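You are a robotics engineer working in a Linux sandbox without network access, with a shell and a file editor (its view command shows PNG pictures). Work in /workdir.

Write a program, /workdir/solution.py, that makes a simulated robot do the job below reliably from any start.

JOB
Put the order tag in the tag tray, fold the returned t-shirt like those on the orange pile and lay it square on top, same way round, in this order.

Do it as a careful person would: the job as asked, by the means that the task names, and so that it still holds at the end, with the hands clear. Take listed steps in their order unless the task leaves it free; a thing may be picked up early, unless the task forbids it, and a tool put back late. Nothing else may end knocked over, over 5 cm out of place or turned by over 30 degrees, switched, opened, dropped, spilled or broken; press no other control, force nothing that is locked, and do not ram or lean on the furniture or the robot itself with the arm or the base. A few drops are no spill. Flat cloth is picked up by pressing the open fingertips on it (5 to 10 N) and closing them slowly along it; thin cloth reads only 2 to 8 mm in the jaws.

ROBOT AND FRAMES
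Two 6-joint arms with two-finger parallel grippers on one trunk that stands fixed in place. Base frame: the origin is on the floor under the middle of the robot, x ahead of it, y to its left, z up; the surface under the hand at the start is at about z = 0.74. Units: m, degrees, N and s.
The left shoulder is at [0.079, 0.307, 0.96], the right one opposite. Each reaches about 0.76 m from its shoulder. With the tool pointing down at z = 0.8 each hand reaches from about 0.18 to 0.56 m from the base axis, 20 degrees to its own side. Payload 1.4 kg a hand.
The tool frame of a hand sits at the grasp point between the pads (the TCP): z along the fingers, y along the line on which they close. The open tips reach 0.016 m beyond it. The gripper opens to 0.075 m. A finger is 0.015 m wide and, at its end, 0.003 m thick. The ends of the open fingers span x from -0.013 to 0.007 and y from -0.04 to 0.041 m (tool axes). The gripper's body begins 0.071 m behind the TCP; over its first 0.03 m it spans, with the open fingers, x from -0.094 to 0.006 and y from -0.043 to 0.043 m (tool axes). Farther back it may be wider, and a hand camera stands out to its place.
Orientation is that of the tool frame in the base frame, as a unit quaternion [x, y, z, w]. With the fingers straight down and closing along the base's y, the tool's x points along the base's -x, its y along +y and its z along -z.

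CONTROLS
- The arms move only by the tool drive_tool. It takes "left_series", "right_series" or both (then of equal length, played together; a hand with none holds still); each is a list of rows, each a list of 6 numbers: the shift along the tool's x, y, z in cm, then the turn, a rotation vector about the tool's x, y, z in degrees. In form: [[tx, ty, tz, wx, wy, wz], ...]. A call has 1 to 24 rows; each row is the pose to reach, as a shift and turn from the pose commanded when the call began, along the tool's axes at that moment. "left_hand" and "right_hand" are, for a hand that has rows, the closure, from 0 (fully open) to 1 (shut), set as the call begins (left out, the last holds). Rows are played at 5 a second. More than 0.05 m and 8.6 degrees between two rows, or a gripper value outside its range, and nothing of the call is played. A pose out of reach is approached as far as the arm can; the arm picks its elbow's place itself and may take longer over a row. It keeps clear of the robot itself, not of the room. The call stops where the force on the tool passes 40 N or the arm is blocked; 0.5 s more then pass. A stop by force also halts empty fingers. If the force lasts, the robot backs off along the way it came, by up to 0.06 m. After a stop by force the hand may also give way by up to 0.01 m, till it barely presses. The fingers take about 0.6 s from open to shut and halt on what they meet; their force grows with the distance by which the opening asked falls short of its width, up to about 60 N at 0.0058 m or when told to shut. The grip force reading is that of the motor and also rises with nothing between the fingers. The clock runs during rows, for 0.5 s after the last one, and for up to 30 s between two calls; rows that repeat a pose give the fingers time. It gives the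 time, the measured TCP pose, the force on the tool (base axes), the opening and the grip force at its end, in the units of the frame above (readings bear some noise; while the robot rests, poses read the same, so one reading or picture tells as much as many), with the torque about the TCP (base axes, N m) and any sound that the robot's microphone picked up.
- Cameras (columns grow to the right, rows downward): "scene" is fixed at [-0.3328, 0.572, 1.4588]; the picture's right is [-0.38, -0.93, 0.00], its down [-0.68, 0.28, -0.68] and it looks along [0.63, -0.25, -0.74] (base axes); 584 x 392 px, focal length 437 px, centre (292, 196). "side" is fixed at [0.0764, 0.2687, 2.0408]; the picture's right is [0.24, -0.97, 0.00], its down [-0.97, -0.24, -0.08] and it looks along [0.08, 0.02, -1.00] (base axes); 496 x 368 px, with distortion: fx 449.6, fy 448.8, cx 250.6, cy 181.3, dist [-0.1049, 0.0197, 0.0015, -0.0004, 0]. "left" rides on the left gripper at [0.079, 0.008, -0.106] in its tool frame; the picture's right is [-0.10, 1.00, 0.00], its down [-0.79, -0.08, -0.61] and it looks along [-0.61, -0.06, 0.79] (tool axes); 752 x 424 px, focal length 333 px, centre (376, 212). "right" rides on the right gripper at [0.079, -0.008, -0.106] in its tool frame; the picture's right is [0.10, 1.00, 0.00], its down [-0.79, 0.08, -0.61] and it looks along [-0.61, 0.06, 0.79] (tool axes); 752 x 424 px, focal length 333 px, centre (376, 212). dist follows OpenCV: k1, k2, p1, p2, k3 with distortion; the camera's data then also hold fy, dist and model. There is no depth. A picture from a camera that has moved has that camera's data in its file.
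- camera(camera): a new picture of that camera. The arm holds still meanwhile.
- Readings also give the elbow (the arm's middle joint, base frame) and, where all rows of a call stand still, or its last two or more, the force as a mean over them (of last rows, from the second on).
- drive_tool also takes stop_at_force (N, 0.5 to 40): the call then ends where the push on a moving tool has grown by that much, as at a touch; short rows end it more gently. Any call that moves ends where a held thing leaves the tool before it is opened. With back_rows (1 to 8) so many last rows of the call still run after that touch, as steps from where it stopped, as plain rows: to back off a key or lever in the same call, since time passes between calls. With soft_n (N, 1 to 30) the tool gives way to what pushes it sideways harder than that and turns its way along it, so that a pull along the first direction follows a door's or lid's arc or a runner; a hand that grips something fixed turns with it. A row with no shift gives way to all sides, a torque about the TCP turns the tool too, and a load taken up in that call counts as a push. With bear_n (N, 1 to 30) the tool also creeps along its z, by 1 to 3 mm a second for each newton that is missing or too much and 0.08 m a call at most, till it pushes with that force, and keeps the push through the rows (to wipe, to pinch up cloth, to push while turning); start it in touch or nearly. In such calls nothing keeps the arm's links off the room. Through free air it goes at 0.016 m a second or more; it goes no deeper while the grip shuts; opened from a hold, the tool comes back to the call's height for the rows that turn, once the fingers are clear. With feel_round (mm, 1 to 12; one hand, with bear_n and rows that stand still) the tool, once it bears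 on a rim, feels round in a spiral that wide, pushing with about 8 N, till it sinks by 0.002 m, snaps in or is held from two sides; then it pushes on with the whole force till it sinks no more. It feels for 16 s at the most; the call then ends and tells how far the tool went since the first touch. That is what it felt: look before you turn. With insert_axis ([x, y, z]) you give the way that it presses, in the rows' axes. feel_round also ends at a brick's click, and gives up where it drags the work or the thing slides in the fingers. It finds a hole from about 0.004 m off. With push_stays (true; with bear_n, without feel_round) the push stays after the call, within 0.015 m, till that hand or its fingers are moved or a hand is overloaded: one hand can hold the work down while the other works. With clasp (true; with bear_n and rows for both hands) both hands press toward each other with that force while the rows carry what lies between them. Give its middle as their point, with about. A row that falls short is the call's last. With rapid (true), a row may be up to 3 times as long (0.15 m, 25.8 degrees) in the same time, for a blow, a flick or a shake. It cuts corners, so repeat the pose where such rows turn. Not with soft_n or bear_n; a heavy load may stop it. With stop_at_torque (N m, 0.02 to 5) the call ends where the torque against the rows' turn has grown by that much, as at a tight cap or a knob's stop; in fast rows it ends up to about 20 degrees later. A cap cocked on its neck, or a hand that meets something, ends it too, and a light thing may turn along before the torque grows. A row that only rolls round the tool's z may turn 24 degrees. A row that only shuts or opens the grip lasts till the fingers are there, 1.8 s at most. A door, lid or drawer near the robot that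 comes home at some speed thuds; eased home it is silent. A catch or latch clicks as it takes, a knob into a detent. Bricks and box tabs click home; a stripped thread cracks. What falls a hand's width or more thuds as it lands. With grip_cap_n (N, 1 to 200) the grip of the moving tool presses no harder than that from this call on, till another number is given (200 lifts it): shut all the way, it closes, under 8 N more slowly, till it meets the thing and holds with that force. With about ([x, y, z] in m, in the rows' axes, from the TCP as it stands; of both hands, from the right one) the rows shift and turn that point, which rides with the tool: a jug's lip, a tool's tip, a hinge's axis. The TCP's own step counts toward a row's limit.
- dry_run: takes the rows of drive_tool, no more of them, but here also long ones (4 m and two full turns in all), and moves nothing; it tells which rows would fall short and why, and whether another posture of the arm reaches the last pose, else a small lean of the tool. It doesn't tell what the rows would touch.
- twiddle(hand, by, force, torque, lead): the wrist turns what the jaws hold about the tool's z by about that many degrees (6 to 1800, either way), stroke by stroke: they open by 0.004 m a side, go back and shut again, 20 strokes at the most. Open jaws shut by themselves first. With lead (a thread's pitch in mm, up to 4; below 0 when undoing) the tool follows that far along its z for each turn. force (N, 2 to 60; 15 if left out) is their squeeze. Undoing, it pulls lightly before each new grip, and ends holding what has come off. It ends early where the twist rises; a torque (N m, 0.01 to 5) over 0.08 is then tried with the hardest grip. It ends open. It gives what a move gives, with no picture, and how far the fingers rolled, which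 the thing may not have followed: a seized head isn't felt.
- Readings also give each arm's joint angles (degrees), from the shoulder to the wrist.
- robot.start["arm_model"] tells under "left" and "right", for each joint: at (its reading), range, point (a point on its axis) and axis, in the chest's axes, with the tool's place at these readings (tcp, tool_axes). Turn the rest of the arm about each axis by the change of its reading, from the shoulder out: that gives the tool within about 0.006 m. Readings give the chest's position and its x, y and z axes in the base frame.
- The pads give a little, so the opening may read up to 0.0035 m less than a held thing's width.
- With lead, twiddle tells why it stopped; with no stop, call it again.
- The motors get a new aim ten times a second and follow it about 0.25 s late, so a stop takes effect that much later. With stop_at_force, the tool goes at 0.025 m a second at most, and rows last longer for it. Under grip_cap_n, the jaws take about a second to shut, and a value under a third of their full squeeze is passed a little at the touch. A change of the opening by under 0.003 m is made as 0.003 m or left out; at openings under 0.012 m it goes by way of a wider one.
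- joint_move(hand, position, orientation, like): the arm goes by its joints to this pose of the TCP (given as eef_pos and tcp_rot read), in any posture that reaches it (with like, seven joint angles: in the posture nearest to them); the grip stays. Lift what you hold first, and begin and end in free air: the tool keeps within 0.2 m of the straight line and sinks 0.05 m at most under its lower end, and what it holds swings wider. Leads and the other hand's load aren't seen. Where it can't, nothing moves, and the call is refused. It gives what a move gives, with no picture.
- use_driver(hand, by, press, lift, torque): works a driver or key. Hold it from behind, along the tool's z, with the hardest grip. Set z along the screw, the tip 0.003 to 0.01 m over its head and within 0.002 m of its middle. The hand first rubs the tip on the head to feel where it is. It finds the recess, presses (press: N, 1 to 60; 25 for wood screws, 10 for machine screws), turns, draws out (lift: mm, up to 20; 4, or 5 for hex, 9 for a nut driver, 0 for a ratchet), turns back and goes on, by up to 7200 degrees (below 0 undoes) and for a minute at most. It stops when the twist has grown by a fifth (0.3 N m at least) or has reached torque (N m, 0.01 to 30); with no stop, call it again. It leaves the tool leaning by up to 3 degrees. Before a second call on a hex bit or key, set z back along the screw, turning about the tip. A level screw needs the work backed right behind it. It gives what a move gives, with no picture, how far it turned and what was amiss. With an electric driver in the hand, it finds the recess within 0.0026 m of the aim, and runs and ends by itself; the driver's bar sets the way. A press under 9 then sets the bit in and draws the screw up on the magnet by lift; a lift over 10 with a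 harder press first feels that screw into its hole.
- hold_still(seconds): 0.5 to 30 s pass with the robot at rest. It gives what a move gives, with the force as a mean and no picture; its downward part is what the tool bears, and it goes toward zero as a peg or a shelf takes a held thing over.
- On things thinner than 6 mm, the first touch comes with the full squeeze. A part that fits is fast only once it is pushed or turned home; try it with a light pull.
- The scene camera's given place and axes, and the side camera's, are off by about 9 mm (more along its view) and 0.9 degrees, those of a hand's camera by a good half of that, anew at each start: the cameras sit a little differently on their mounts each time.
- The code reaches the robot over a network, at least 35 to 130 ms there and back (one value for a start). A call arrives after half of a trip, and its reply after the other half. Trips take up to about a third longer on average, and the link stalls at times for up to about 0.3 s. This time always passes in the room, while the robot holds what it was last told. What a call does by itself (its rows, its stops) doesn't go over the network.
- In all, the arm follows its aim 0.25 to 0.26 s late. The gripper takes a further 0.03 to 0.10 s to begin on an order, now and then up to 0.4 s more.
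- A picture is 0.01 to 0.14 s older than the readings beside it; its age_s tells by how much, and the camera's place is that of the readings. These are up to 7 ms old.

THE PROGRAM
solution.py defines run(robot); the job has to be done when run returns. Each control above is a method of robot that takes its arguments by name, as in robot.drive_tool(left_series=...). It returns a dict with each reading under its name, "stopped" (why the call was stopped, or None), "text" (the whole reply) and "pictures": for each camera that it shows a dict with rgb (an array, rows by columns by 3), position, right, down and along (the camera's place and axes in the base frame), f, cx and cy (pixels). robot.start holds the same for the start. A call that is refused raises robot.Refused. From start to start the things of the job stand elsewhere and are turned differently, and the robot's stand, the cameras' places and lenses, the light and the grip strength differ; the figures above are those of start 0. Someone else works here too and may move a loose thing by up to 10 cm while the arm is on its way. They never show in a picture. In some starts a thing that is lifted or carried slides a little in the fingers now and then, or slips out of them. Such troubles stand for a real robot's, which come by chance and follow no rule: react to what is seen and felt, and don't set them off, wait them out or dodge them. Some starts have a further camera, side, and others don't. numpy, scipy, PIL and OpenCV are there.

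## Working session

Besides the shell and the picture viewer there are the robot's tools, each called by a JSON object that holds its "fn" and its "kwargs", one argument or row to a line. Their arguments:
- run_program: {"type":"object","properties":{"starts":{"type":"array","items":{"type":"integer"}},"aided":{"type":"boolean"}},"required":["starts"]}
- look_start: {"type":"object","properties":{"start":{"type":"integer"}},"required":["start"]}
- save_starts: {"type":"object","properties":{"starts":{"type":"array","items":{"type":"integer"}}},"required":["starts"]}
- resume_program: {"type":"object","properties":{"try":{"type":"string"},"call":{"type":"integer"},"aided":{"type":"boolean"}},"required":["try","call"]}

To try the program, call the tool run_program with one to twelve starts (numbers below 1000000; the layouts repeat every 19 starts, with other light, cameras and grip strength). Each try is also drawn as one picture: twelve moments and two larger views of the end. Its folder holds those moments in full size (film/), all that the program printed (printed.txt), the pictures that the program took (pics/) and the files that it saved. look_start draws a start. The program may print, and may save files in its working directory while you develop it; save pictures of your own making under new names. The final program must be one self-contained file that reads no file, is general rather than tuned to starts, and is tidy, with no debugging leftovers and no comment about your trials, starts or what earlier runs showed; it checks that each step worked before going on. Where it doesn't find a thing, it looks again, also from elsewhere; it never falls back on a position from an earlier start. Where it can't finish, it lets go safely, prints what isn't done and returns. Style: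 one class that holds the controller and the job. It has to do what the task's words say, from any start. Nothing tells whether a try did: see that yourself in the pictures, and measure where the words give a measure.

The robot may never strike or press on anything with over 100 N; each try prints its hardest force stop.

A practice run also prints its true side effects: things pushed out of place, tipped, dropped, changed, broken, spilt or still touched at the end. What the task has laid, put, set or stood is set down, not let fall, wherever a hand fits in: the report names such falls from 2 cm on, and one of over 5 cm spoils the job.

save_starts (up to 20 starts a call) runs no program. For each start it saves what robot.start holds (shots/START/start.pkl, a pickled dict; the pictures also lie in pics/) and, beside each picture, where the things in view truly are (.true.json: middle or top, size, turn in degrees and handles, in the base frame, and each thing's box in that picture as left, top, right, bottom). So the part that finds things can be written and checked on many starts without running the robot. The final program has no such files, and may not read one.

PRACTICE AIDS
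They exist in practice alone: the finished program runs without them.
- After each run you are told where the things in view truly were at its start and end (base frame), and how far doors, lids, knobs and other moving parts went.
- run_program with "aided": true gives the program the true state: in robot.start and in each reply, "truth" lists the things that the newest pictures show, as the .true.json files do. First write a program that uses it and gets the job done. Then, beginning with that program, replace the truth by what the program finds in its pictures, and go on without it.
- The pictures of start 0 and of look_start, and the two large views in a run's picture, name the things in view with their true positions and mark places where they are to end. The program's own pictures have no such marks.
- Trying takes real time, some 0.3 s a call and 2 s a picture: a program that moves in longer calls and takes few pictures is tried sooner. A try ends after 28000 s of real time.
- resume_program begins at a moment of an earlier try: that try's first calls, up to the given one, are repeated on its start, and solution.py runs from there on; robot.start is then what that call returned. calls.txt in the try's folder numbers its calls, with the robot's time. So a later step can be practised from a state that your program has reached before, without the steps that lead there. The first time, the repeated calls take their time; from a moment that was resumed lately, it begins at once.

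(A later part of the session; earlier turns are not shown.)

```bash
cd /workdir; cat src/e_fold.py src/f_pile.py src/g_job.py
```

```text
    # ------------------------------------------------------------------- folding

    def plan_fold(self, spots, goals, onward, rest, arch):
        """Waypoints that turn the cloth over, in an arch from spots to goals, and end with a stroke onward; or None."""
        shares, lifts = np.array([0, 0.04, 0.2, 0.4, 0.6, 0.8, 1]), arch * np.array([0, 0.22, 0.66, 1, 1, 0.6, 0])
        for angle in (45, 20, 0):
            tips = {}
            for hand, spot in spots.items():
                run, low = goals[hand] - spot, rest + angle / 6000
                tips[hand] = [self.point(spot + share * run, lift * np.linalg.norm(run) + share * low)
                              for share, lift in zip(shares, lifts)]
                tips[hand].append(self.point(goals[hand] + 0.03 * self.direction(onward), low))
            turns = [self.turn(2, onward) @ self.turn(1, share * angle) @ self.turn(2, -onward) for share in (*shares, 1)]
            ways = self.plan_hold(tips, turns, onward + 90)
            if ways:
                return ways
        return None

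    def fold_over(self, ways, shirt, opening):
        """Pinch the cloth, turn it over, and stroke its end flat on letting go; whether it stayed in the fingers."""
        shifts = self.pinch({hand: way[0] for hand, way in ways.items()}, shirt, opening)
        if shifts:
            ways = {hand: [(position + np.r_[shifts[hand], 0], axes) for position, axes in way]
                    for hand, way in ways.items()}
        held = shifts and self.move({hand: way[1:-1] for hand, way in ways.items()}, 0.15)
        self.let_go(ways, held and {hand: way[-1:] for hand, way in ways.items()}, 0.02)
        return bool(held)

    def mirrored(self, shirt, place, side, along, crease):
        """The spot to pinch on a side's edge, at a distance from the hem, and where it goes to fold on a crease."""
        local = self.to_local(place, shirt['outline'])
        near = local[np.abs(local[:, 0] - along) < 0.006]
        edge, inward = self.edge_near(shirt, self.to_base(place, near[(side * near[:, 1]).argmax()]))
        along, across = self.to_local(place, edge) * [1, side]
        return edge + 0.011 * inward, self.to_base(place, (along, side * (2 * crease - across + 0.022)))

    def fold_side(self, shirt, place, side, crease):
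        """Fold in what sticks out on one side, with both hands if they reach; False if nothing does."""
        along, across = (self.to_local(place, shirt['points']) * [1, side]).T
        hem, moves = np.percentile(along, 0.5), []
        if across[along < hem + 0.06].max() > crease + 0.022:
            moves.append(self.mirrored(shirt, place, side, hem + 0.025, crease - 0.004))
        along, across = along[along > hem + 0.06], across[along > hem + 0.06]
        if across.max() > crease + 0.022:
            moves.append(self.mirrored(shirt, place, side, along[across > across.max() - 0.03].mean(), crease))
        onward = place[2] - 90 * side
        choices = [dict(zip(hands, moves)) for hands in (HANDS, HANDS[::-1]) if len(moves) == 2]
        choices += [{hand: move} for move in moves for hand in sorted(HANDS, key=lambda hand: self.radius(hand, move[0]))]
        for choice in choices:
            ways = self.plan_fold(*({hand: move[part] for hand, move in choice.items()} for part in (0, 1)),
                                  onward, 0.014, 0.42)
            if ways:
                self.fold_over(ways, shirt, 0.028)
                break
        return bool(moves)

    def fold_sides(self, shirt, place):
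        """Fold in both sides till only a strip is left; its chart, and whether that was done."""
        crease = FOLD_AT
        for side in (1, -1):
            for _ in range(5):
                if not self.fold_side(shirt, place, side, crease):
                    break
                shirt = self.watch(shirt['middle'])
            else:
                return shirt, False
            folded = np.percentile(side * self.to_local(place, shirt['points'])[:, 1], 98)
            crease = FOLD_AT + np.clip(FOLD_AT - folded, -0.008, 0.008)
        return shirt, True

    def corner_spots(self, shirt, place, inset, margin):
        """For each hand, a spot near its corner at the folded t-shirt's near end, to which a place's x axis points."""
        local, spots = self.to_local(place, shirt['points']), {}
        for hand, side in zip(HANDS, (-1, 1)):
            tail = local[local[:, 0] > np.percentile(local[:, 0], 99) - 0.06]
            across = side * (np.percentile(side * tail[:, 1], 97) - margin)
            along = local[np.abs(local[:, 1] - across) < 0.005, 0].max() - inset
            spots[hand] = self.to_base(place, (along, across))
        return spots

    def fold_half(self, shirt, place):
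        """Bring the shoulders over to the hem with both hands; whether that was done."""
        for inset in (0.012, 0.025, 0.038):
            spots = self.corner_spots(shirt, place, inset, 0.016)
            goals = {hand: self.to_base(place, self.to_local(place, spot) * [1, 1.03] - [HALF_FOLD_RUN, 0])
                     for hand, spot in spots.items()}
            ways = self.plan_fold(spots, goals, place[2] + 180, 0.025, 0.3)
            if ways:
                return self.fold_over(ways, shirt, 0.035)
        return False

    def fit_box(self, shirt, place, size):
        """The rectangle (x, y, turn, length, width) that agrees best with the folded t-shirt's outline."""
        outline = self.thinned(shirt['outline'], 250)
        terms = [(np.arange(5), lambda box: 1000 * self.outside(box, outline), 0.05)]
        return self.adjust([*shirt['middle'], place[2], *size[:2]], np.array([0.02, 0.02, 8, 0.03, 0.03]), terms,
                           np.geomspace(40, 6, 10))

    def fold(self, shirt, place):
        """Fold the spread t-shirt; its chart, and its rectangle with the collar towards x if it came out neat."""
        shirt, done = self.fold_sides(shirt, place)
        if not done:
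            return shirt, None
        place = self.match(shirt, STRIP, place[2] + np.arange(-12, 13, 4))
        done = self.fold_half(shirt, place)
        shirt = self.watch(self.to_base(place, (0.08, 0)), 0.012)
        return shirt, self.fit_box(shirt, (0, 0, self.wrap(place[2] + 180)), PACKET) if done else None

    # ---------------------------------------------------------- sliding the pile

    def track_pile(self, hands=None):
        """Find the pile again near where it is thought to be."""
        guess = self.places['pile']
        for attempt in range(1, 4):
            views = [self.peek(hand, self.lookout(hand, guess, swing * attempt, 0.14, 0.32, -2 * swing))
                     for hand in hands or [self.nearer_hand(guess)] for swing in (-10, 10)]
            terms = [(np.arange(3), lambda place, view=view, eye=self.eye(view), blob=blob:
                      self.shape_misfit(view, eye, 'pile', place, blob), 1.0)
                     for view, blob in self.sightings(views, 'pile', guess, 0.16)]
            if len(terms) >= 2:
                fits = [self.adjust(guess + [0, 0, turn], np.array([0.05, 0.05, 60]), terms, np.geomspace(40, 4, 9))
                        for turn in (0, -20, 20)]
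                self.places['pile'] = max(fits, key=lambda place: sum(
                    (1 / (1 + (misfit(place) / 2) ** 2)).sum() for _, misfit, _ in terms))
                top = None if self.loaded else self.read_print(views, self.places['pile'], SIZES['pile'][2])
                if top is not None:
                    self.places['pile'] = top
                return views
        raise RuntimeError('the pile is not to be seen')

    @staticmethod
    def spots_of(places, local):
        """Points given in the frames of many places, in the base frame."""
        turn, local = np.exp(1j * np.radians(places[..., 2])), np.asarray(local)
        spots = places[..., 0] + 1j * places[..., 1] + turn * (local[..., 0] + 1j * local[..., 1])
        return np.stack([spots.real, spots.imag], axis=-1)

    def cramping(self, places, boxes):
        """By how much the pile, at these places, comes too near to boxes or to falling off the table."""
        spots = self.spots_of(places[..., None, :], PILE_RIM)
        room = np.minimum.reduce([self.outside(box, spots) for box in boxes]).min(axis=-1)
        return np.maximum(0.025 - room, 0) + np.maximum(0.07 + self.outside(self.table, places), 0)

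    def way_round(self, goal, boxes):
        """The place by way of which the pile slides to a goal, clear of boxes and within reach."""
        start = self.places['pile']
        spots = np.vstack([goal[:2], self.grid((0.1, -0.7), (0.75, 0.5), 0.02).reshape(-1, 2)])
        vias = np.c_[spots, np.full(len(spots), start[2] + self.wrap(goal[2] - start[2]))]
        cramped = self.cramping(np.vstack([np.linspace(start, vias, 12), np.linspace(vias, vias[0], 12)]), boxes)
        first, second = (np.linalg.norm(spots - end[:2], axis=1) for end in (start, goal))
        radius = np.minimum(*(self.radius(hand, spots) for hand in HANDS))
        cost = (first + second + 10 * cramped.max(axis=0) + 10 * np.maximum(np.abs(radius - 0.4) - 0.15, 0)
                + 10 * np.maximum(0.12 - self.outside(MOUNTING_PLATE, spots), 0) + (first < 0.06))
        cost[1:] += 0.12
        cost[0] -= first[0] < 0.06
        return vias[cost.argmin()]

    def plan_slide(self, goal):
        """A hand and its poses, with the open fingertips on one spot of the pile all the way to a goal; or None."""
        places = np.linspace(self.places['pile'], goal, 5)
        hand = min(HANDS, key=lambda hand: self.radius(hand, places).max())
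        outward = self.azimuth(hand, places[self.radius(hand, places).argmax()])
        for most_tilt, inset in ((0, 0.0), (4, 0.03), (12, 0.05), (20, 0.06), (28, 0.06)):
            spots = places[:, :2] - inset * self.direction(outward + places[:, 2] - places[2, 2]).T
            for swing in (0, -15, 15, -30, 30):
                poses = [self.level_stance(hand, self.point(spot, SIZES['pile'][2] + 0.006), [outward + swing + turn],
                                           most_tilt) for spot, turn in zip(spots, places[:, 2] - places[2, 2])]
                if all(poses):
                    return hand, [(self.point(spot, SIZES['pile'][2]) - FINGER_TIP * axes[:, 2], axes)
                                  for spot, (_, axes) in zip(spots, poses)]
        return None

    def bear_down(self, hand, shift, axes):
        """Shift a pressing hand's aim, deeper or less deep as its force asks for; whether it followed."""
        deeper = np.clip((SLIDE_PRESS - self.reading[hand + '_wrist_force'][2]) / 1800, -0.005, 0.005)
        return self.move({hand: [(self.aimed(hand)[0] + np.r_[shift, -deeper], axes)]}, 0.06, lag=0.08)

    def drag_pile(self, hand, way):
        """Press on the pile so firmly that it slides as one, and lead it along a way."""
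        position, axes = way[0]
        self.travel(hand, self.shifted(hand, (position + 0.035 * UP, axes), (0, 0)), 0.16, FULL_OPENING)
        self.holding[hand] = True
        self.move({hand: [self.correct(hand, (position + 0.004 * UP, axes))]}, 0.06)
        for _ in range(12):
            if self.reading[hand + '_wrist_force'][2] > SLIDE_PRESS - 2:
                break
            self.bear_down(hand, (0, 0), axes)
        run = (way[-1][0] - position)[:2]
        # The loaded arm gives, so the fingertips stay a little behind their reading.
        goal = self.actual(hand)[0][:2] + run * (1 + 0.012 / np.linalg.norm(run))
        for _ in range(50):
            left = goal - self.actual(hand)[0][:2]
            distance = np.linalg.norm(left)
            step = min(distance, 0.02)
            share = np.clip(1 - (distance - step) / np.linalg.norm(run), 0, 0.999) * (len(way) - 1)
            axes = self.between(way[int(share)], way[int(share) + 1], share % 1)[1]
            if distance < 0.005 or not self.bear_down(hand, left * step / distance, axes):
                break
        # The sideways pull is let off first, or the top shirt would slip as the press eases.
        position, axes = self.actual(hand)[0], self.aimed(hand)[1]
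        self.move({hand: [(np.r_[position[:2], self.aimed(hand)[0][2]], axes)]}, 0.06, lag=0.08)
        self.holding[hand] = False
        self.move({hand: [self.shifted(hand, (position + rise * UP, axes), (0, 0)) for rise in (0.005, 0.08)]}, 0.1)
        self.places['pile'] = self.places['pile'] + np.r_[run - (goal - position[:2]), self.wrap(
            self.bearing(axes[:, 1]) - self.bearing(way[0][1][:, 1]))]

    def slide_pile(self, goal, boxes):
        """Slide the pile to a place, round boxes; whether it is now there."""
        for _ in range(6):
            miss = goal - self.places['pile']
            if np.linalg.norm(miss[:2]) < 0.025 and abs(self.wrap(miss[2])) < 12:
                return True
            plan = self.plan_slide(self.way_round(goal, boxes))
            if plan is None:
                break
            self.drag_pile(*plan)
            self.track_pile()
        return False

    def push_attitudes(self):
        """Tool axes, best first, in which only the shut fingertips lead along x, each with the TCP's offset."""
        options, normals = [], np.r_[self.direction(np.array([-10, 10])), np.zeros((1, 2))]
        for lean, towards, roll in itertools.product(range(6, 55, 6), range(-80, 81, 20), range(0, 360, 15)):
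            axes = self.turn(2, towards) @ self.turn(1, -lean) @ self.turn(2, roll) @ TOOL_DOWN
            end, body = FINGER_END @ axes.T, FINGER_BODY @ axes.T
            lead, floor = end[end[:, 0].argmax()], end[:, 2].min()
            gap = ((lead - body) @ normals).min()
            if gap > 0.002 and lead[2] - floor < 0.01 and body[:, 2].min() - floor > 0.004:
                options.append((min(gap, 0.02) - 0.5 * (lead[2] - floor) - 1e-4 * lean, axes,
                                np.array([-lead[0], -lead[1], 0.005 - floor])))
        return [option[1:] for option in sorted(options, key=lambda option: -option[0])]

    def push_poses(self, spots, normal, check):
        """Poses, all in one attitude, with the fingertips leading along a normal at the spots; or None."""
        turn = self.turn(2, normal)
        for axes, offset in self.push_attitudes:
            poses = [(self.point(spot, 0) + turn @ offset, turn @ axes) for spot in spots]
            if check(*poses):
                return poses
        return None

    def push_reach(self):
        """How far from its shoulder a hand can push, for normals every ten degrees off the arm's direction."""
        reach = np.zeros(37)
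        for index in range(19):
            for radius in np.arange(0.7, 0.2, -0.015):
                if self.push_poses([BASE['left'][:2] + (radius, 0)], 10 * index,
                                   lambda pose: self.within_joints('left', *pose)):
                    reach[index] = reach[36 - index] = radius
                    break
        return reach

    def push_moves(self):
        """Pushes in the pile's frame, as rows: contact, normal, the fingertips' stroke, and the pile's shift and turn."""
        rows = []
        for normal, offset, slant, length in itertools.product(
                (0, 90, 180, 270), (-0.07, -0.045, -0.02, 0.0, 0.02, 0.045, 0.07), (-15, 0, 15), (0.02, 0.045, 0.08)):
            depth, span = PILE_FOOT / 2 if normal % 180 == 0 else PILE_FOOT[::-1] / 2
            start = np.array([-depth, offset * span / 0.1])
            stroke, place, contact = length * self.direction(slant), np.zeros(3), start.copy()
            for _ in range(8):
                # Quasi-static pushing: the force keeps within the friction cone, and the tip slides if it has to.
                step, lever = self.to_local((0, 0, place[2]), stroke / 8), np.array([-contact[1], contact[0]])
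                mobility = np.eye(2) + np.outer(lever, lever) / PILE_GYRATION ** 2
                force = np.linalg.solve(mobility, step)
                force = np.array([1.0, np.clip(force[1] / force[0], -PUSH_FRICTION, PUSH_FRICTION)])
                force *= step[0] / (mobility @ force)[0]
                contact[1] += step[1] - (mobility @ force)[1]
                place = np.r_[self.to_base(place, force), place[2] + np.degrees(lever @ force / PILE_GYRATION ** 2)]
            if abs(place[2]) < 24 and abs(contact[1]) < span - 0.012:
                frame = (0, 0, normal)
                rows.append([*self.to_base(frame, start), normal + place[2] / 2, *self.to_base(frame, stroke),
                             *self.to_base(frame, place[:2]), place[2]])
        return np.array(rows)

    def push_margin(self, hand, places, moves):
        """How far within a hand's reach pushes are, at these places of the pile."""
        margins = []
        for share in (-0.2, 1.0):
            spots = self.spots_of(places, moves[..., :2] + share * moves[..., 3:5])
            away = spots - BASE[hand][:2]
            off = (places[..., 2] + moves[..., 2] - np.degrees(np.arctan2(away[..., 1], away[..., 0]))) % 360
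            margins += [np.interp(off, np.arange(0, 361, 10), self.push_reach) - 0.01 - self.radius(hand, spots),
                        self.radius(hand, spots) - 0.22, self.outside(MOUNTING_PLATE, spots) - 0.09]
        return np.minimum.reduce(margins)

    def plan_pushes(self, miss, boxes):
        """First pushes, best first, of short series that bring the pile to where it misses least, clear of boxes."""
        moves = self.push_moves
        backs = moves[:, :2] - self.direction(moves[:, 2]).T * np.array([0.02, 0.06])[:, None, None]
        places, firsts, costs, ranked = self.places['pile'][None], np.array([-1]), np.zeros(1), []
        allowed = self.cramping(places, boxes)[0] + 0.003
        for _ in range(12):
            margin = np.maximum(*(self.push_margin(hand, places[:, None], moves) for hand in HANDS))
            for box, back in itertools.product(boxes, backs):
                margin[self.outside(box, self.spots_of(places[:, None], back)) < 0.025] = -1
            old, move = np.nonzero(margin > 0)
            firsts = np.where(firsts[old] < 0, move, firsts[old])
            costs = costs[old] + PUSH_COST + 0.3 * np.maximum(0.03 - margin[old, move], 0)
            places = np.c_[self.spots_of(places[old], moves[move, 5:7]), places[old, 2] + moves[move, 7]]
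            totals = costs + miss(places)
            order = np.argsort(totals)
            cells = np.round(places[order] / [0.012, 0.012, 6]) @ [1, 1e3, 1e6]
            order = order[np.sort(np.unique(cells, return_index=True)[1])][:1500]
            order = order[self.cramping(places[order], boxes) <= allowed][:300]
            places, firsts, costs = places[order], firsts[order], costs[order]
            ranked += zip(totals[order], firsts)
            if not len(order) or costs.min() > min(ranked)[0]:
                break
        now = miss(self.places['pile'][None])[0]
        return [moves[first] for first in dict.fromkeys(first for total, first in sorted(ranked) if total < now)]

    def push_pile(self, move):
        """Make a push with the shut fingertips against the lowest shirt; False if no hand can."""
        place = self.places['pile']
        contact, normal = self.to_base(place, move[:2]), place[2] + move[2]
        stroke, back = self.to_base((0, 0, place[2]), move[3:5]), -0.03 * self.direction(normal)
        side = round(move[2] / 90) % 4
        slack = self.push_slack.get(side, 0.008)
        touch = contact + slack * self.direction(normal)
        for hand in sorted(HANDS, key=lambda hand: -self.push_margin(hand, place, move)):
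            poses = self.push_poses([contact + back, touch, touch + stroke], normal, lambda first, second, last: (
                self.reaches(hand, *first) and self.reaches(hand, *second) and self.reaches(hand, *last, ['tray'])))
            above = poses and self.lean(hand, poses[0][0] + 0.09 * UP, poses[0][1])
            if above:
                self.travel(hand, above, 0.15, 0.0)
                if (self.move({hand: [(poses[0][0] + 0.015 * UP, poses[0][1])]}, 0.12)
                        and self.move({hand: [self.correct(hand, poses[0])]}, 0.08)):
                    self.move({hand: [self.correct(hand, pose) for pose in poses[1:]]}, 0.07)
                    self.places['pile'] = np.r_[self.to_base(place, move[5:7]), place[2] + move[7]]
                position, axes = self.aimed(hand)
                self.move({hand: [self.lean(hand, position + np.r_[back, rise], axes) for rise in (0.01, 0.1)]}, 0.15)
                expected = self.places['pile']
                self.track_pile()
                lost = (expected - self.places['pile'])[:2] @ self.direction(normal)
                self.push_slack[side] = np.clip(slack + 0.6 * lost, 0.0, 0.03)
                return True
        return False

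    def push_home(self, home):
        """Push the loaded pile back to its place, looking after each push; whether it is there."""
        def miss(places):
            return np.linalg.norm(places[:, :2] - home[:2], axis=1) + 0.0012 * np.abs(self.wrap(places[:, 2] - home[2]))
        for _ in range(MOST_PUSHES):
            if miss(self.places['pile'][None])[0] < 0.02 or not any(
                    map(self.push_pile, self.plan_pushes(miss, [self.box_of('tray')])[:20])):
                break
        return miss(self.places['pile'][None])[0] < 0.04

    # -------------------------------------------------------------------- piling

    def plan_carry(self, shirt, packet):
        """Waypoints that take the folded t-shirt by the corners of its fold and draw it up on the pile; or None."""
        pile, top = self.places['pile'], SIZES['pile'][2]
        spots = self.corner_spots(shirt, (*packet[:2], packet[2] + 180), 0.005, 0.016)
        width = np.linalg.norm(spots['left'] - spots['right']) + 0.004
        way = [(0, 0), (0, 0.03), (0.08, 0.1), (0.25, 0.15), (0.55, 0.15), (0.78, 0.115), (0.92, top + 0.03), (1, top + 0.018)]
        tips = {hand: [self.point(spots[hand] + share * (self.to_base(pile, (-0.094, side * width)) - spots[hand]), height)
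                       for share, height in way] for hand, side in zip(HANDS, (0.5, -0.5))}
        turns = [self.turn(2, min(1, 1.5 * share) * self.wrap(pile[2] - packet[2])) for share, _ in way]
        return self.plan_hold(tips, turns, packet[2] + 90)

    def carry_to_pile(self, shirt, packet):
        """Lay the folded t-shirt on the pile; whether it was let go there."""
        ways = self.plan_carry(shirt, packet)
        shifts = ways and self.pinch({hand: way[0] for hand, way in ways.items()}, shirt, 0.05)
        held = shifts and self.move({hand: [self.shifted(hand, pose, (shifts[hand] - shifts[self.other(hand)]) / 2)
                                            for pose in way[1:]] for hand, way in ways.items()}, 0.1)
        if ways:
            self.let_go(HANDS, opening=0.035)
        return bool(held)

    def load_pile(self, loaded):
        self.loaded = loaded
        self.sizes['pile'] = (*SIZES['pile'][:2], SIZES['pile'][2] + loaded * PACKET[2])

    # ------------------------------------------------------------------- the job

    def fold_neatly(self, middle):
        """Spread and fold the t-shirt, afresh if need be; its chart and its rectangle."""
        for _ in range(MOST_FOLDS):
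            shirt, packet = self.fold(*self.spread(middle))
            if packet is not None:
                return shirt, packet
            middle = shirt['middle']
        raise RuntimeError('the t-shirt is not folded neatly')

    def pile_up(self, shirt, packet):
        """Slide the pile before the folded t-shirt and draw that up on it."""
        before = self.to_base(packet, (-packet[3] / 2 - PILE_FOOT[0] / 2 - 0.035, 0))
        if not self.slide_pile(np.r_[before, packet[2]], [packet, self.box_of('tray')]):
            raise RuntimeError('the pile does not come within reach of both hands')
        self.track_pile(HANDS)
        self.load_pile(self.carry_to_pile(shirt, packet))
```

```bash
cd /workdir; cat src/z_dev.py src/x11.py mk.sh; ls dev tmp src; cat dev/rep.py dev/seq.py dev/sub.py dev/st.py; nproc; free -g
```

```text
import pickle, time, traceback
class Dev(ShirtFolder):
    def __init__(s, robot):
        super().__init__(robot); s.n=0; s.f=open('trace.txt','w'); s.lf=open('log.pkl','wb'); s.truth={}; s.keep(robot.start); s.t0=time.time()
        s.dump('start',None,{k:v for k,v in robot.start.items() if k!='pictures'},list(robot.start['pictures']))
    def keep(s,r):
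        for t in r.get('truth') or []:
            if t['name'].startswith('folded') and t['centre'][2]<0.785: continue
            s.truth[t['name']]=t
    def dump(s,*a): pickle.dump((s.n,)+a,s.lf); s.lf.flush()
    def say(s,*a): print(f"[{s.n}] t={s.reading['time_s']:.0f}/{time.time()-s.t0:.0f}",*[np.round(x,3) if isinstance(x,(np.ndarray,float)) else x for x in a],file=s.f,flush=True)
    def call(s,control,**k):
        r=super().call(control,**k); s.n+=1; s.keep(r); s.lastreply=r
        d={a:b for a,b in r.items() if a not in('pictures','text')}
        if control=='camera':
            p=dict(r['pictures'][k['camera']]); p['rgb']=cv2.imencode('.jpg',p['rgb'][:,:,::-1],[1,96,cv2.IMWRITE_JPEG_SAMPLING_FACTOR,cv2.IMWRITE_JPEG_SAMPLING_FACTOR_444])[1]; d['pictures']={k['camera']:p}
        s.dump(control,k,d,dict(s.command))
        if r.get('stopped'): s.say('STOP',r['stopped'])
        return r
    def keep_track(s,hand,*a):
        c=s.command[hand]; ok=super().keep_track(hand,*a)
        if not ok: s.say('SHORT',hand,'cmd',c[0],'read',s.read_pose(hand)[0],s.angle_between(c[1],s.read_pose(hand)[1]),s.reading[hand+'_wrist_force'])
        return ok
    def data(s,tag,d): s.dump('data',tag,d,None)
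    def watch(s,*a,**k):
        sh=super().watch(*a,**k); s.record(sh); return sh
    def record(s,sh,**k):
        t=s.truth.get('returned t-shirt',{}); s.data('shirt',dict(outline=sh['outline'],print=sh['print'],truth=t,views=[v['n'] for v in sh['views']],**k)); s.say('shirt area',sh['area'],'open',t.get('lies_open'))
    def shoot(s,c):
        v=super().shoot(c); v['n']=s.n; return v
    def realign(s,h,*a):
        r=super().realign(h,*a); s.ra[h]=r; return r
    ra={}
    def pinch(s,poses,*a,**k):
        ok=super().pinch(poses,*a,**k); s.data('pinch',{h:p[0]+0.015*p[1][:,2] for h,p in poses.items()})
        for h,p in poses.items(): s.say('pinch',h,p[0][:2],'shift',np.round(s.ra[h]*1000),'miss',np.round((s.actual(h)[0]-p[0]-np.r_[s.ra[h],0])*1000),'tilt',round(np.degrees(np.arccos(-p[1][2,2]))),'w',s.grip_width(h))
        return ok
    def set_jaws(s,hands,opening,**k):
        r=super().set_jaws(hands,opening,**k)
        if 'bear_n' in k and not all(map(s.has_cloth,hands)): s.say('EMPTY',[h for h in hands if not s.has_cloth(h)])
        return r
    def judge(s):
        t=s.truth['returned t-shirt']; p=s.truth['folded orange t-shirt']; p=(*p['centre'][:2],p['yaw']+90); L=lambda x:np.round(1000*s.to_local(p,x)).astype(int).tolist()
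        s.say('JUDGE corners',L(t['corners']),'neck',L(t['neck']),'own',L(t['own_corners']),'z',[round(1000*(c[2]-.802)) for c in t['own_corners']+[t['neck']]],'top',round(t['top_z']-.802,3))
    def piles(s):
        T=sorted([t for t in s.lastreply.get('truth') or [] if t['name'].startswith('folded')],key=lambda t:-t['centre'][2]); T=[(*t['centre'][:2],t['yaw']+90) for t in T]
        return T and (np.round(T[0],3), [np.round(np.r_[1000*s.to_local(T[0],t[:2]),t[2]-T[0][2]]).tolist() for t in T[1:]])
    def track_pile(s,*a,**k):
        g=s.places['pile']; V=super().track_pile(*a,**k); s.say('pile guess',g,'seen',s.places['pile'],*s.piles()); return V
    def bear_down(s,h,*a):
        r=super().bear_down(h,*a); s.fs.append(round(s.reading[h+'_wrist_force'][2])); return r
    def drag_pile(s,h,way,*a):
        s.fs=[]; super().drag_pile(h,way,*a); s.say('drag',h,way[0][0],way[-1][0],'tilt',[round(np.degrees(np.arccos(-p[1][2,2]))) for p in way],s.fs)
    def lay_out(s,*a): s.say('lay',*a); return super().lay_out(*a)
    def state(s,tag): s.dump('state',tag,{k:v for k,v in s.__dict__.items() if k in('errors','places','table','truth','holding')},None)
def run(robot):
    s=Dev(robot)
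    try: main(s)
    except Exception: s.say(traceback.format_exc())
    s.state('end'); s.say('end')
def restore(s,errors,places,table):
    s.errors={k:np.array(v) for k,v in errors.items()}; s.places={k:np.array(v) for k,v in places.items()}; s.table=np.array(table)
    s.fixed_cameras=[k for k in errors if k not in HANDS]; s.state('restored')
MOST_LAYS=9; MOST_FOLDS=1
def snap(s,g=None):
    g=s.places['pile'] if g is None else g; s.data('snap',[s.peek(h,s.lookout(h,g,sw,d,z))['n'] for h,sw,d,z in(('right',10,0.16,0.3),('right',20,0.25,0.14))])
def main(s):
    V=s.survey(); mid=s.chart(V)['middle']; s.state('surveyed'); s.put_tag_in_tray(); s.rest(); s.state('tag'); s.say('tag done')
    sh,p=s.spread(mid); s.state('flat'); s.say('FLAT',p)
    sh,pk=s.fold(sh,p); s.state('packet'); s.say('PACKET',pk)
    if pk is None: return
    s.say('print',s.read_print(sh['views'],pk[:3],0.02))
    s.track_pile(); home=s.places['pile']; s.pile_up(sh,pk); s.rest(); snap(s); s.judge(); s.say(*s.piles()); s.state('laid')
    s.say('HOME',s.push_home(home)); snap(s); s.judge(); s.rest()
#!/bin/bash
cd /workdir; cat src/[a-h]_*.py src/z_dev.py "$@" > solution.py; python -m py_compile solution.py
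dev:
base.py
cal0.py
cal1.py
calls.py
e1.py
e2.py
e3.py
e4.py
fake.py
kin.py
last.sh
lay.py
mont.py
pics.py
rep.py
seq.py
snap.py
st.py
sub.py
tools.py
top.py

src:
a_motion.py
b_seeing.py
c_tag.py
d_cloth.py
e_fold.py
f_pile.py
g_job.py
s14.py
s4.py
x1.py
x10.py
x11.py
x12.py
x2.py
x3.py
x4.py
x5.py
x6.py
x7.py
x8.py
x9.py
z_dev.py

tmp:
cal_003_start10_left.pkl
cal_003_start10_right.pkl
cal_003_start16_left.pkl
cal_003_start16_right.pkl
cal_003_start4_left.pkl
cal_003_start4_right.pkl
charts.pkl
e1.py
e2.py
layouts.pkl
log.pkl
m.png
m1.png
o.png
o1.txt
o2.txt
ortho.py
p1.py
r1.py
r2.py
r3.py
sheet.py
sheet0.png
sheet1.png
sheet2.png
sheet2.py
sheet3.png
sheet4.png
t.png
t1.py
t10.py
t11.py
t12.py
t2.py
t3.py
t4.py
t5.py
t6.py
t7.py
t8.py
t9.py
trace.txt
"""offline access to a logged try"""
import sys; sys.path.insert(0,'/workdir/dev')
from fake import *
import glob
np.set_printoptions(precision=3,suppress=True,linewidth=200)
M=module()
def entries(d):
    out=[]
    with open(d+'/log.pkl','rb') as f:
        while True:
            try: out.append(pickle.load(f))
            except EOFError: return out
class One:
    def __init__(s,start): s.start=start
    def camera(s,camera): return s.next
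class Log:
    def __init__(s,d,state=None):
        s.E=entries(d); st=dict(s.E[0][3]); st['pictures']=dict.fromkeys(s.E[0][4]); s.rob=One(st); s.b=M.ShirtFolder(s.rob)
        s.states=[(e[0],e[2],e[3]) for e in s.E if e[1]=='state']; s.shots=[e[0] for e in s.E if e[1]=='camera']; s.by={e[0]:e for e in s.E if e[1] not in('state','start','data')}
        s.data=[(e[0],e[2],e[3]) for e in s.E if e[1]=='data']
        s.truth={}
        for e in s.by.values():
            for t in e[3].get('truth') or []:
                if not(t['name'].startswith('folded') and t['centre'][2]<0.785): s.truth.setdefault(t['name'],t)
        if state is not None: s.use(state)
    def use(s,i):
        for k,v in s.states[i][2].items():
            if k!='truth': setattr(s.b,k,v)
    def view(s,n):
        s.b.reading=([s.rob.start]+[x[3] for k,x in s.by.items() if k<n and 'left_eef_pos' in x[3]])[-1]
        e=s.by[n]; c=e[2]['camera']; r=dict(e[3]); p=dict(r['pictures'][c]); p['rgb']=cv2.imdecode(p['rgb'],1)[:,:,::-1].copy(); r['pictures']={c:p}; s.rob.next=r
        v=s.b.shoot(c); v['n']=n; v['truth']=r.get('truth'); return v
    def views(s,a=0,b=1e9): return [s.view(n) for n in s.shots if a<=n<=b]
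PAL=np.array([[60,60,60],[130,130,60],[255,60,0],[0,110,255],[0,255,255],[200,230,255]],'u1')
def tile(T,cols):
    h=max(t.shape[0] for t in T); w=max(t.shape[1] for t in T); T=[np.pad(t,((0,h-t.shape[0]),(0,w-t.shape[1]),(0,0))) for t in T]
    while len(T)%cols: T.append(0*T[0])
    return np.vstack([np.hstack(T[i:i+cols]) for i in range(0,len(T),cols)])
def save(T,cols,scale=1,name='m'):
    im=tile(T,cols); cv2.imwrite(f'/workdir/tmp/{name}.png',cv2.resize(im,None,fx=scale,fy=scale,interpolation=cv2.INTER_AREA))
"""seq.py run [starts]: one row per try of the charted shirt at each look"""
from rep import *
def panel(L,d,pins=(),res=0.0022,size=0.72,centre=None):
    b=L.b; c=(d['outline'].min(0)+d['outline'].max(0))/2 if centre is None else np.array(centre); G=b.grid(c-size/2,c+size/2,res)[::-1,::-1]; A=0; W=1e-6
    for n in d['views']:
        v=L.view(n); lab=b.sample(v,cv2.erode((v['labels']!=0).astype('u1')|cv2.dilate((v['labels']==3).astype('u1'),np.ones((5,5))),np.ones((3,3))),G,d.get('h',.005))
        e=b.eye(v)[0]; D=np.linalg.norm(G-e[:2],axis=2); h=e[2]-.74; w=lab*(v['focal'][0]*h/(D*D+h*h)/1000)**6*(h*h/(D*D+h*h))**2
        A=A+w[...,None]*b.sample(v,v['rgb'],G,d.get('h',.005))[:,:,::-1]; W=W+w
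    im=A/W[...,None]; im=np.ascontiguousarray(np.clip(im*190/np.percentile(im[...,2],97),0,255).astype('u1'))
    px=lambda p:(int((c[1]+size/2-p[1])/res),int((c[0]+size/2-p[0])/res))
    for k,col in(('outline',(255,255,255)),('model',(0,255,0))):
        if d.get(k) is not None and (k!='outline' or OUT): cv2.polylines(im,[np.array([px(p) for p in d[k]])],True,col,1)
    t=d['truth']
    if t:
        for k,p in enumerate(t['own_corners']+[t['neck']]): cv2.circle(im,px(p),2,(255,0,255),-1); cv2.putText(im,'0123n'[k],px(p),0,.5,(0,255,255))
    for h,p in pins: cv2.drawMarker(im,px(p),(255,0,0) if h=='left' else (0,0,255),1,10,2)
    cv2.putText(im,f"{L.name} #{d['views'][-1]} {t.get('lies_open','')} {np.round(c,2)} {d.get('tag','')}",(2,12),0,.42,(255,255,255)); return im
OUT=os.environ.get('OUT')
def panels(d,**k):
    L=Log(d,-1); L.name=d.split('start')[-1]; T=[]
    for i,(n,tag,x) in enumerate(L.data):
        if tag!='shirt': continue
        pins=[]
        for m,t,y in L.data[i+1:]:
            if t=='shirt': break
            if t=='pinch': pins+=list(y.items())
        T.append(lambda x=x,pins=pins:panel(L,x,pins,**k))
    return T
if __name__=='__main__':
    ds=[f'/workdir/runs/{sys.argv[1]}_start{s}' for s in sys.argv[2].split(',')] if len(sys.argv)>2 and sys.argv[2]!='-' else sorted(glob.glob(f'/workdir/runs/{sys.argv[1]}_start*'))
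    sl=eval('slice(%s)'%sys.argv[3]) if len(sys.argv)>3 else slice(None)
    res=float(sys.argv[4]) if len(sys.argv)>4 else 0.0022; size=float(sys.argv[5]) if len(sys.argv)>5 else 0.7
    R=[[f() for f in panels(d,res=res,size=size)[sl]] for d in ds]; R=[r for r in R if r]; cols=int(1920/R[0][0].shape[1]); n=max(map(len,R))
    n=min(cols,n) if n*2>cols else n
    T=[t for r in R for t in r+[0*r[0]]*(-len(r)%n)]; save(T,min(len(T),cols//n*n))
def sub(f,a,b,n=1):
    f='/workdir/src/'+f; s=open(f).read(); assert a in s,(f,a); open(f,'w').write(s.replace(a,b) if n==0 else s.replace(a,b,n))
from rep import *
b=Log('/workdir/runs/'+sys.argv[1],-1).b; r=lambda d:{k:np.round(v,4).tolist() for k,v in d.items()}
print('STATE=',(r(b.errors),r(b.places),np.round(b.table,4).tolist()))
2
               total        used        free      shared  buff/cache   available
Mem:               3           0           3           0           0           3
Swap:              0           0           0
```

```bash
cd /workdir/dev; export OMP_NUM_THREADS=1; ls ../runs | tail -15; python seq.py 032 14,5,3,10 0,9 0.0034 0.72
```

```text
030_start14
031_start14
032_start10
032_start11
032_start12
032_start13
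032_start14
032_start17
032_start2
032_start3
032_start4
032_start5
032_start8
032_start9
033_start4
```

View /workdir/tmp/m.png

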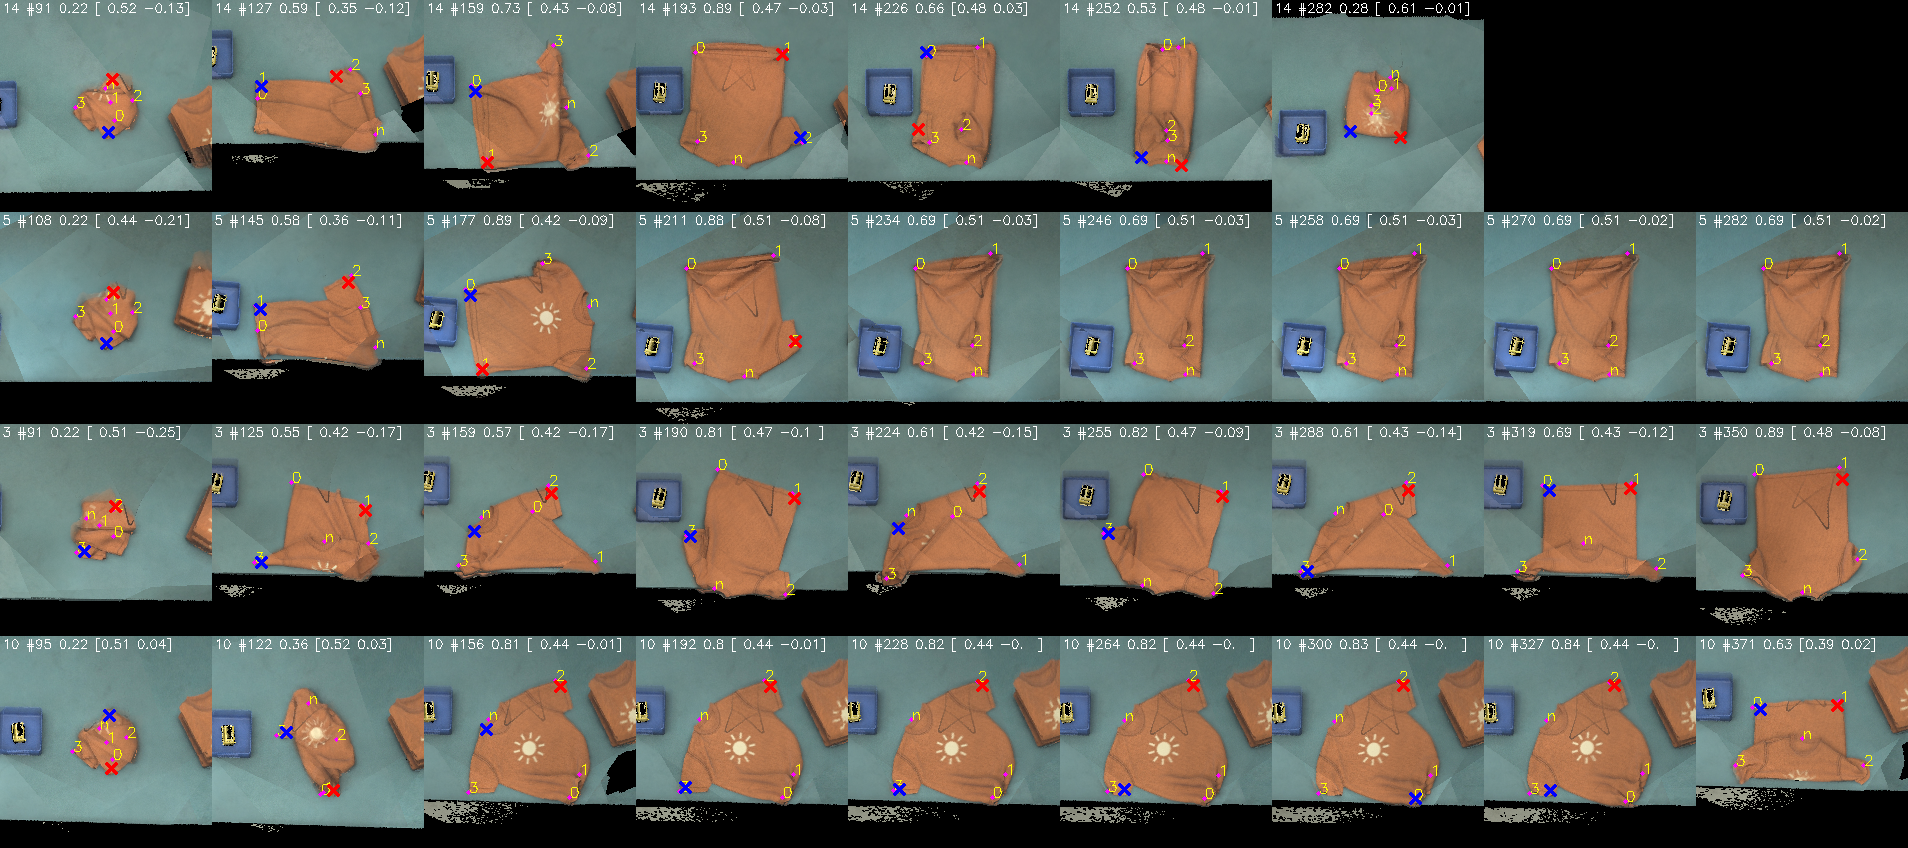

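```bash
cd /workdir/dev; export OMP_NUM_THREADS=1; python seq.py 032 11,12,13,8,9,17,2,4 0,9 0.0034 0.72; cat ../tmp/t9.py ../tmp/t12.py
```

```text
import sys; sys.path.insert(0,'/workdir/tmp')
from t8 import *
D=[]
for d in sorted(glob.glob('/workdir/runs/0[123]*_start*')):
    if not os.path.exists(d+'/log.pkl'): continue
    try: E=entries(d)
    except Exception: continue
    for e in E:
        if len(e)>3 and e[1]=='data' and e[2]=='shirt' and e[3].get('truth') and 'print' in e[3]:
            x=e[3]; D.append(dict(name=d.split('/')[-1].replace('start','')+'#%d'%e[0],outline=x['outline'],print=x['print'],open=x['truth']['lies_open'],own=np.array(x['truth']['own_corners'])[:,:2],neck=np.array(x['truth']['neck'])[:2]))
pickle.dump(D,open('/workdir/tmp/charts.pkl','wb')); print(len(D),np.histogram([x['open'] for x in D],np.arange(0,1.01,.1))[0])
import sys; sys.path.insert(0,'/workdir/tmp')
from t8 import *
D=pickle.load(open('/workdir/tmp/charts.pkl','rb')); U=[]
for x in D:
    if x['open']>=0.55 and not any(np.abs(x['own']-u['own']).max()<0.025 for u in U) and np.linalg.norm(x['own'][2]-x['own'][3])+np.linalg.norm(x['own'][0]-x['own'][1])>0.25: U.append(x)
for x in U: x['sh']=synth(x['outline']); x['sh']['print']=x['print']
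def draw(x,polys=(),pts=(),txt='',res=.0042,S=160):
    c=(x['outline'].max(0)+x['outline'].min(0))/2; px=lambda p:np.round((c-np.asarray(p))[...,::-1]/res+S/2).astype(np.int32); im=np.zeros((S,S,3),'u1')
    cv2.fillPoly(im,[px(x['outline'])],(40,80,140))
    for p in x['print'][::2]: cv2.circle(im,px(p),0,(200,230,255))
    for p in polys: cv2.polylines(im,[px(p)],True,(0,255,0))
    for k,p in enumerate(x['own']): cv2.putText(im,'0123'[k],px(p),0,.4,(0,255,255))
    for p,col in pts: cv2.drawMarker(im,px(p),col,1,9,2)
    return cv2.putText(im,txt,(1,10),0,.38,(255,255,255))
if __name__=='__main__':
    T=[]
    for x in U:
        sh=x['sh']; p=b.match(sh,M.SHIRT); loc=b.to_local(p,sh['outline']); m=b.beyond(M.SHIRT,loc); fit=(1/(1+(m/.012)**2)).mean()
        T.append((fit,draw(x,[b.to_base(p,M.SHIRT)],txt=f"{x['name'][1:]} {fit:.2f} {sh['area']*1000:.0f}")))
    T.sort(key=lambda t:-t[0]); print(len(T)); save([t[1] for t in T],12)
```

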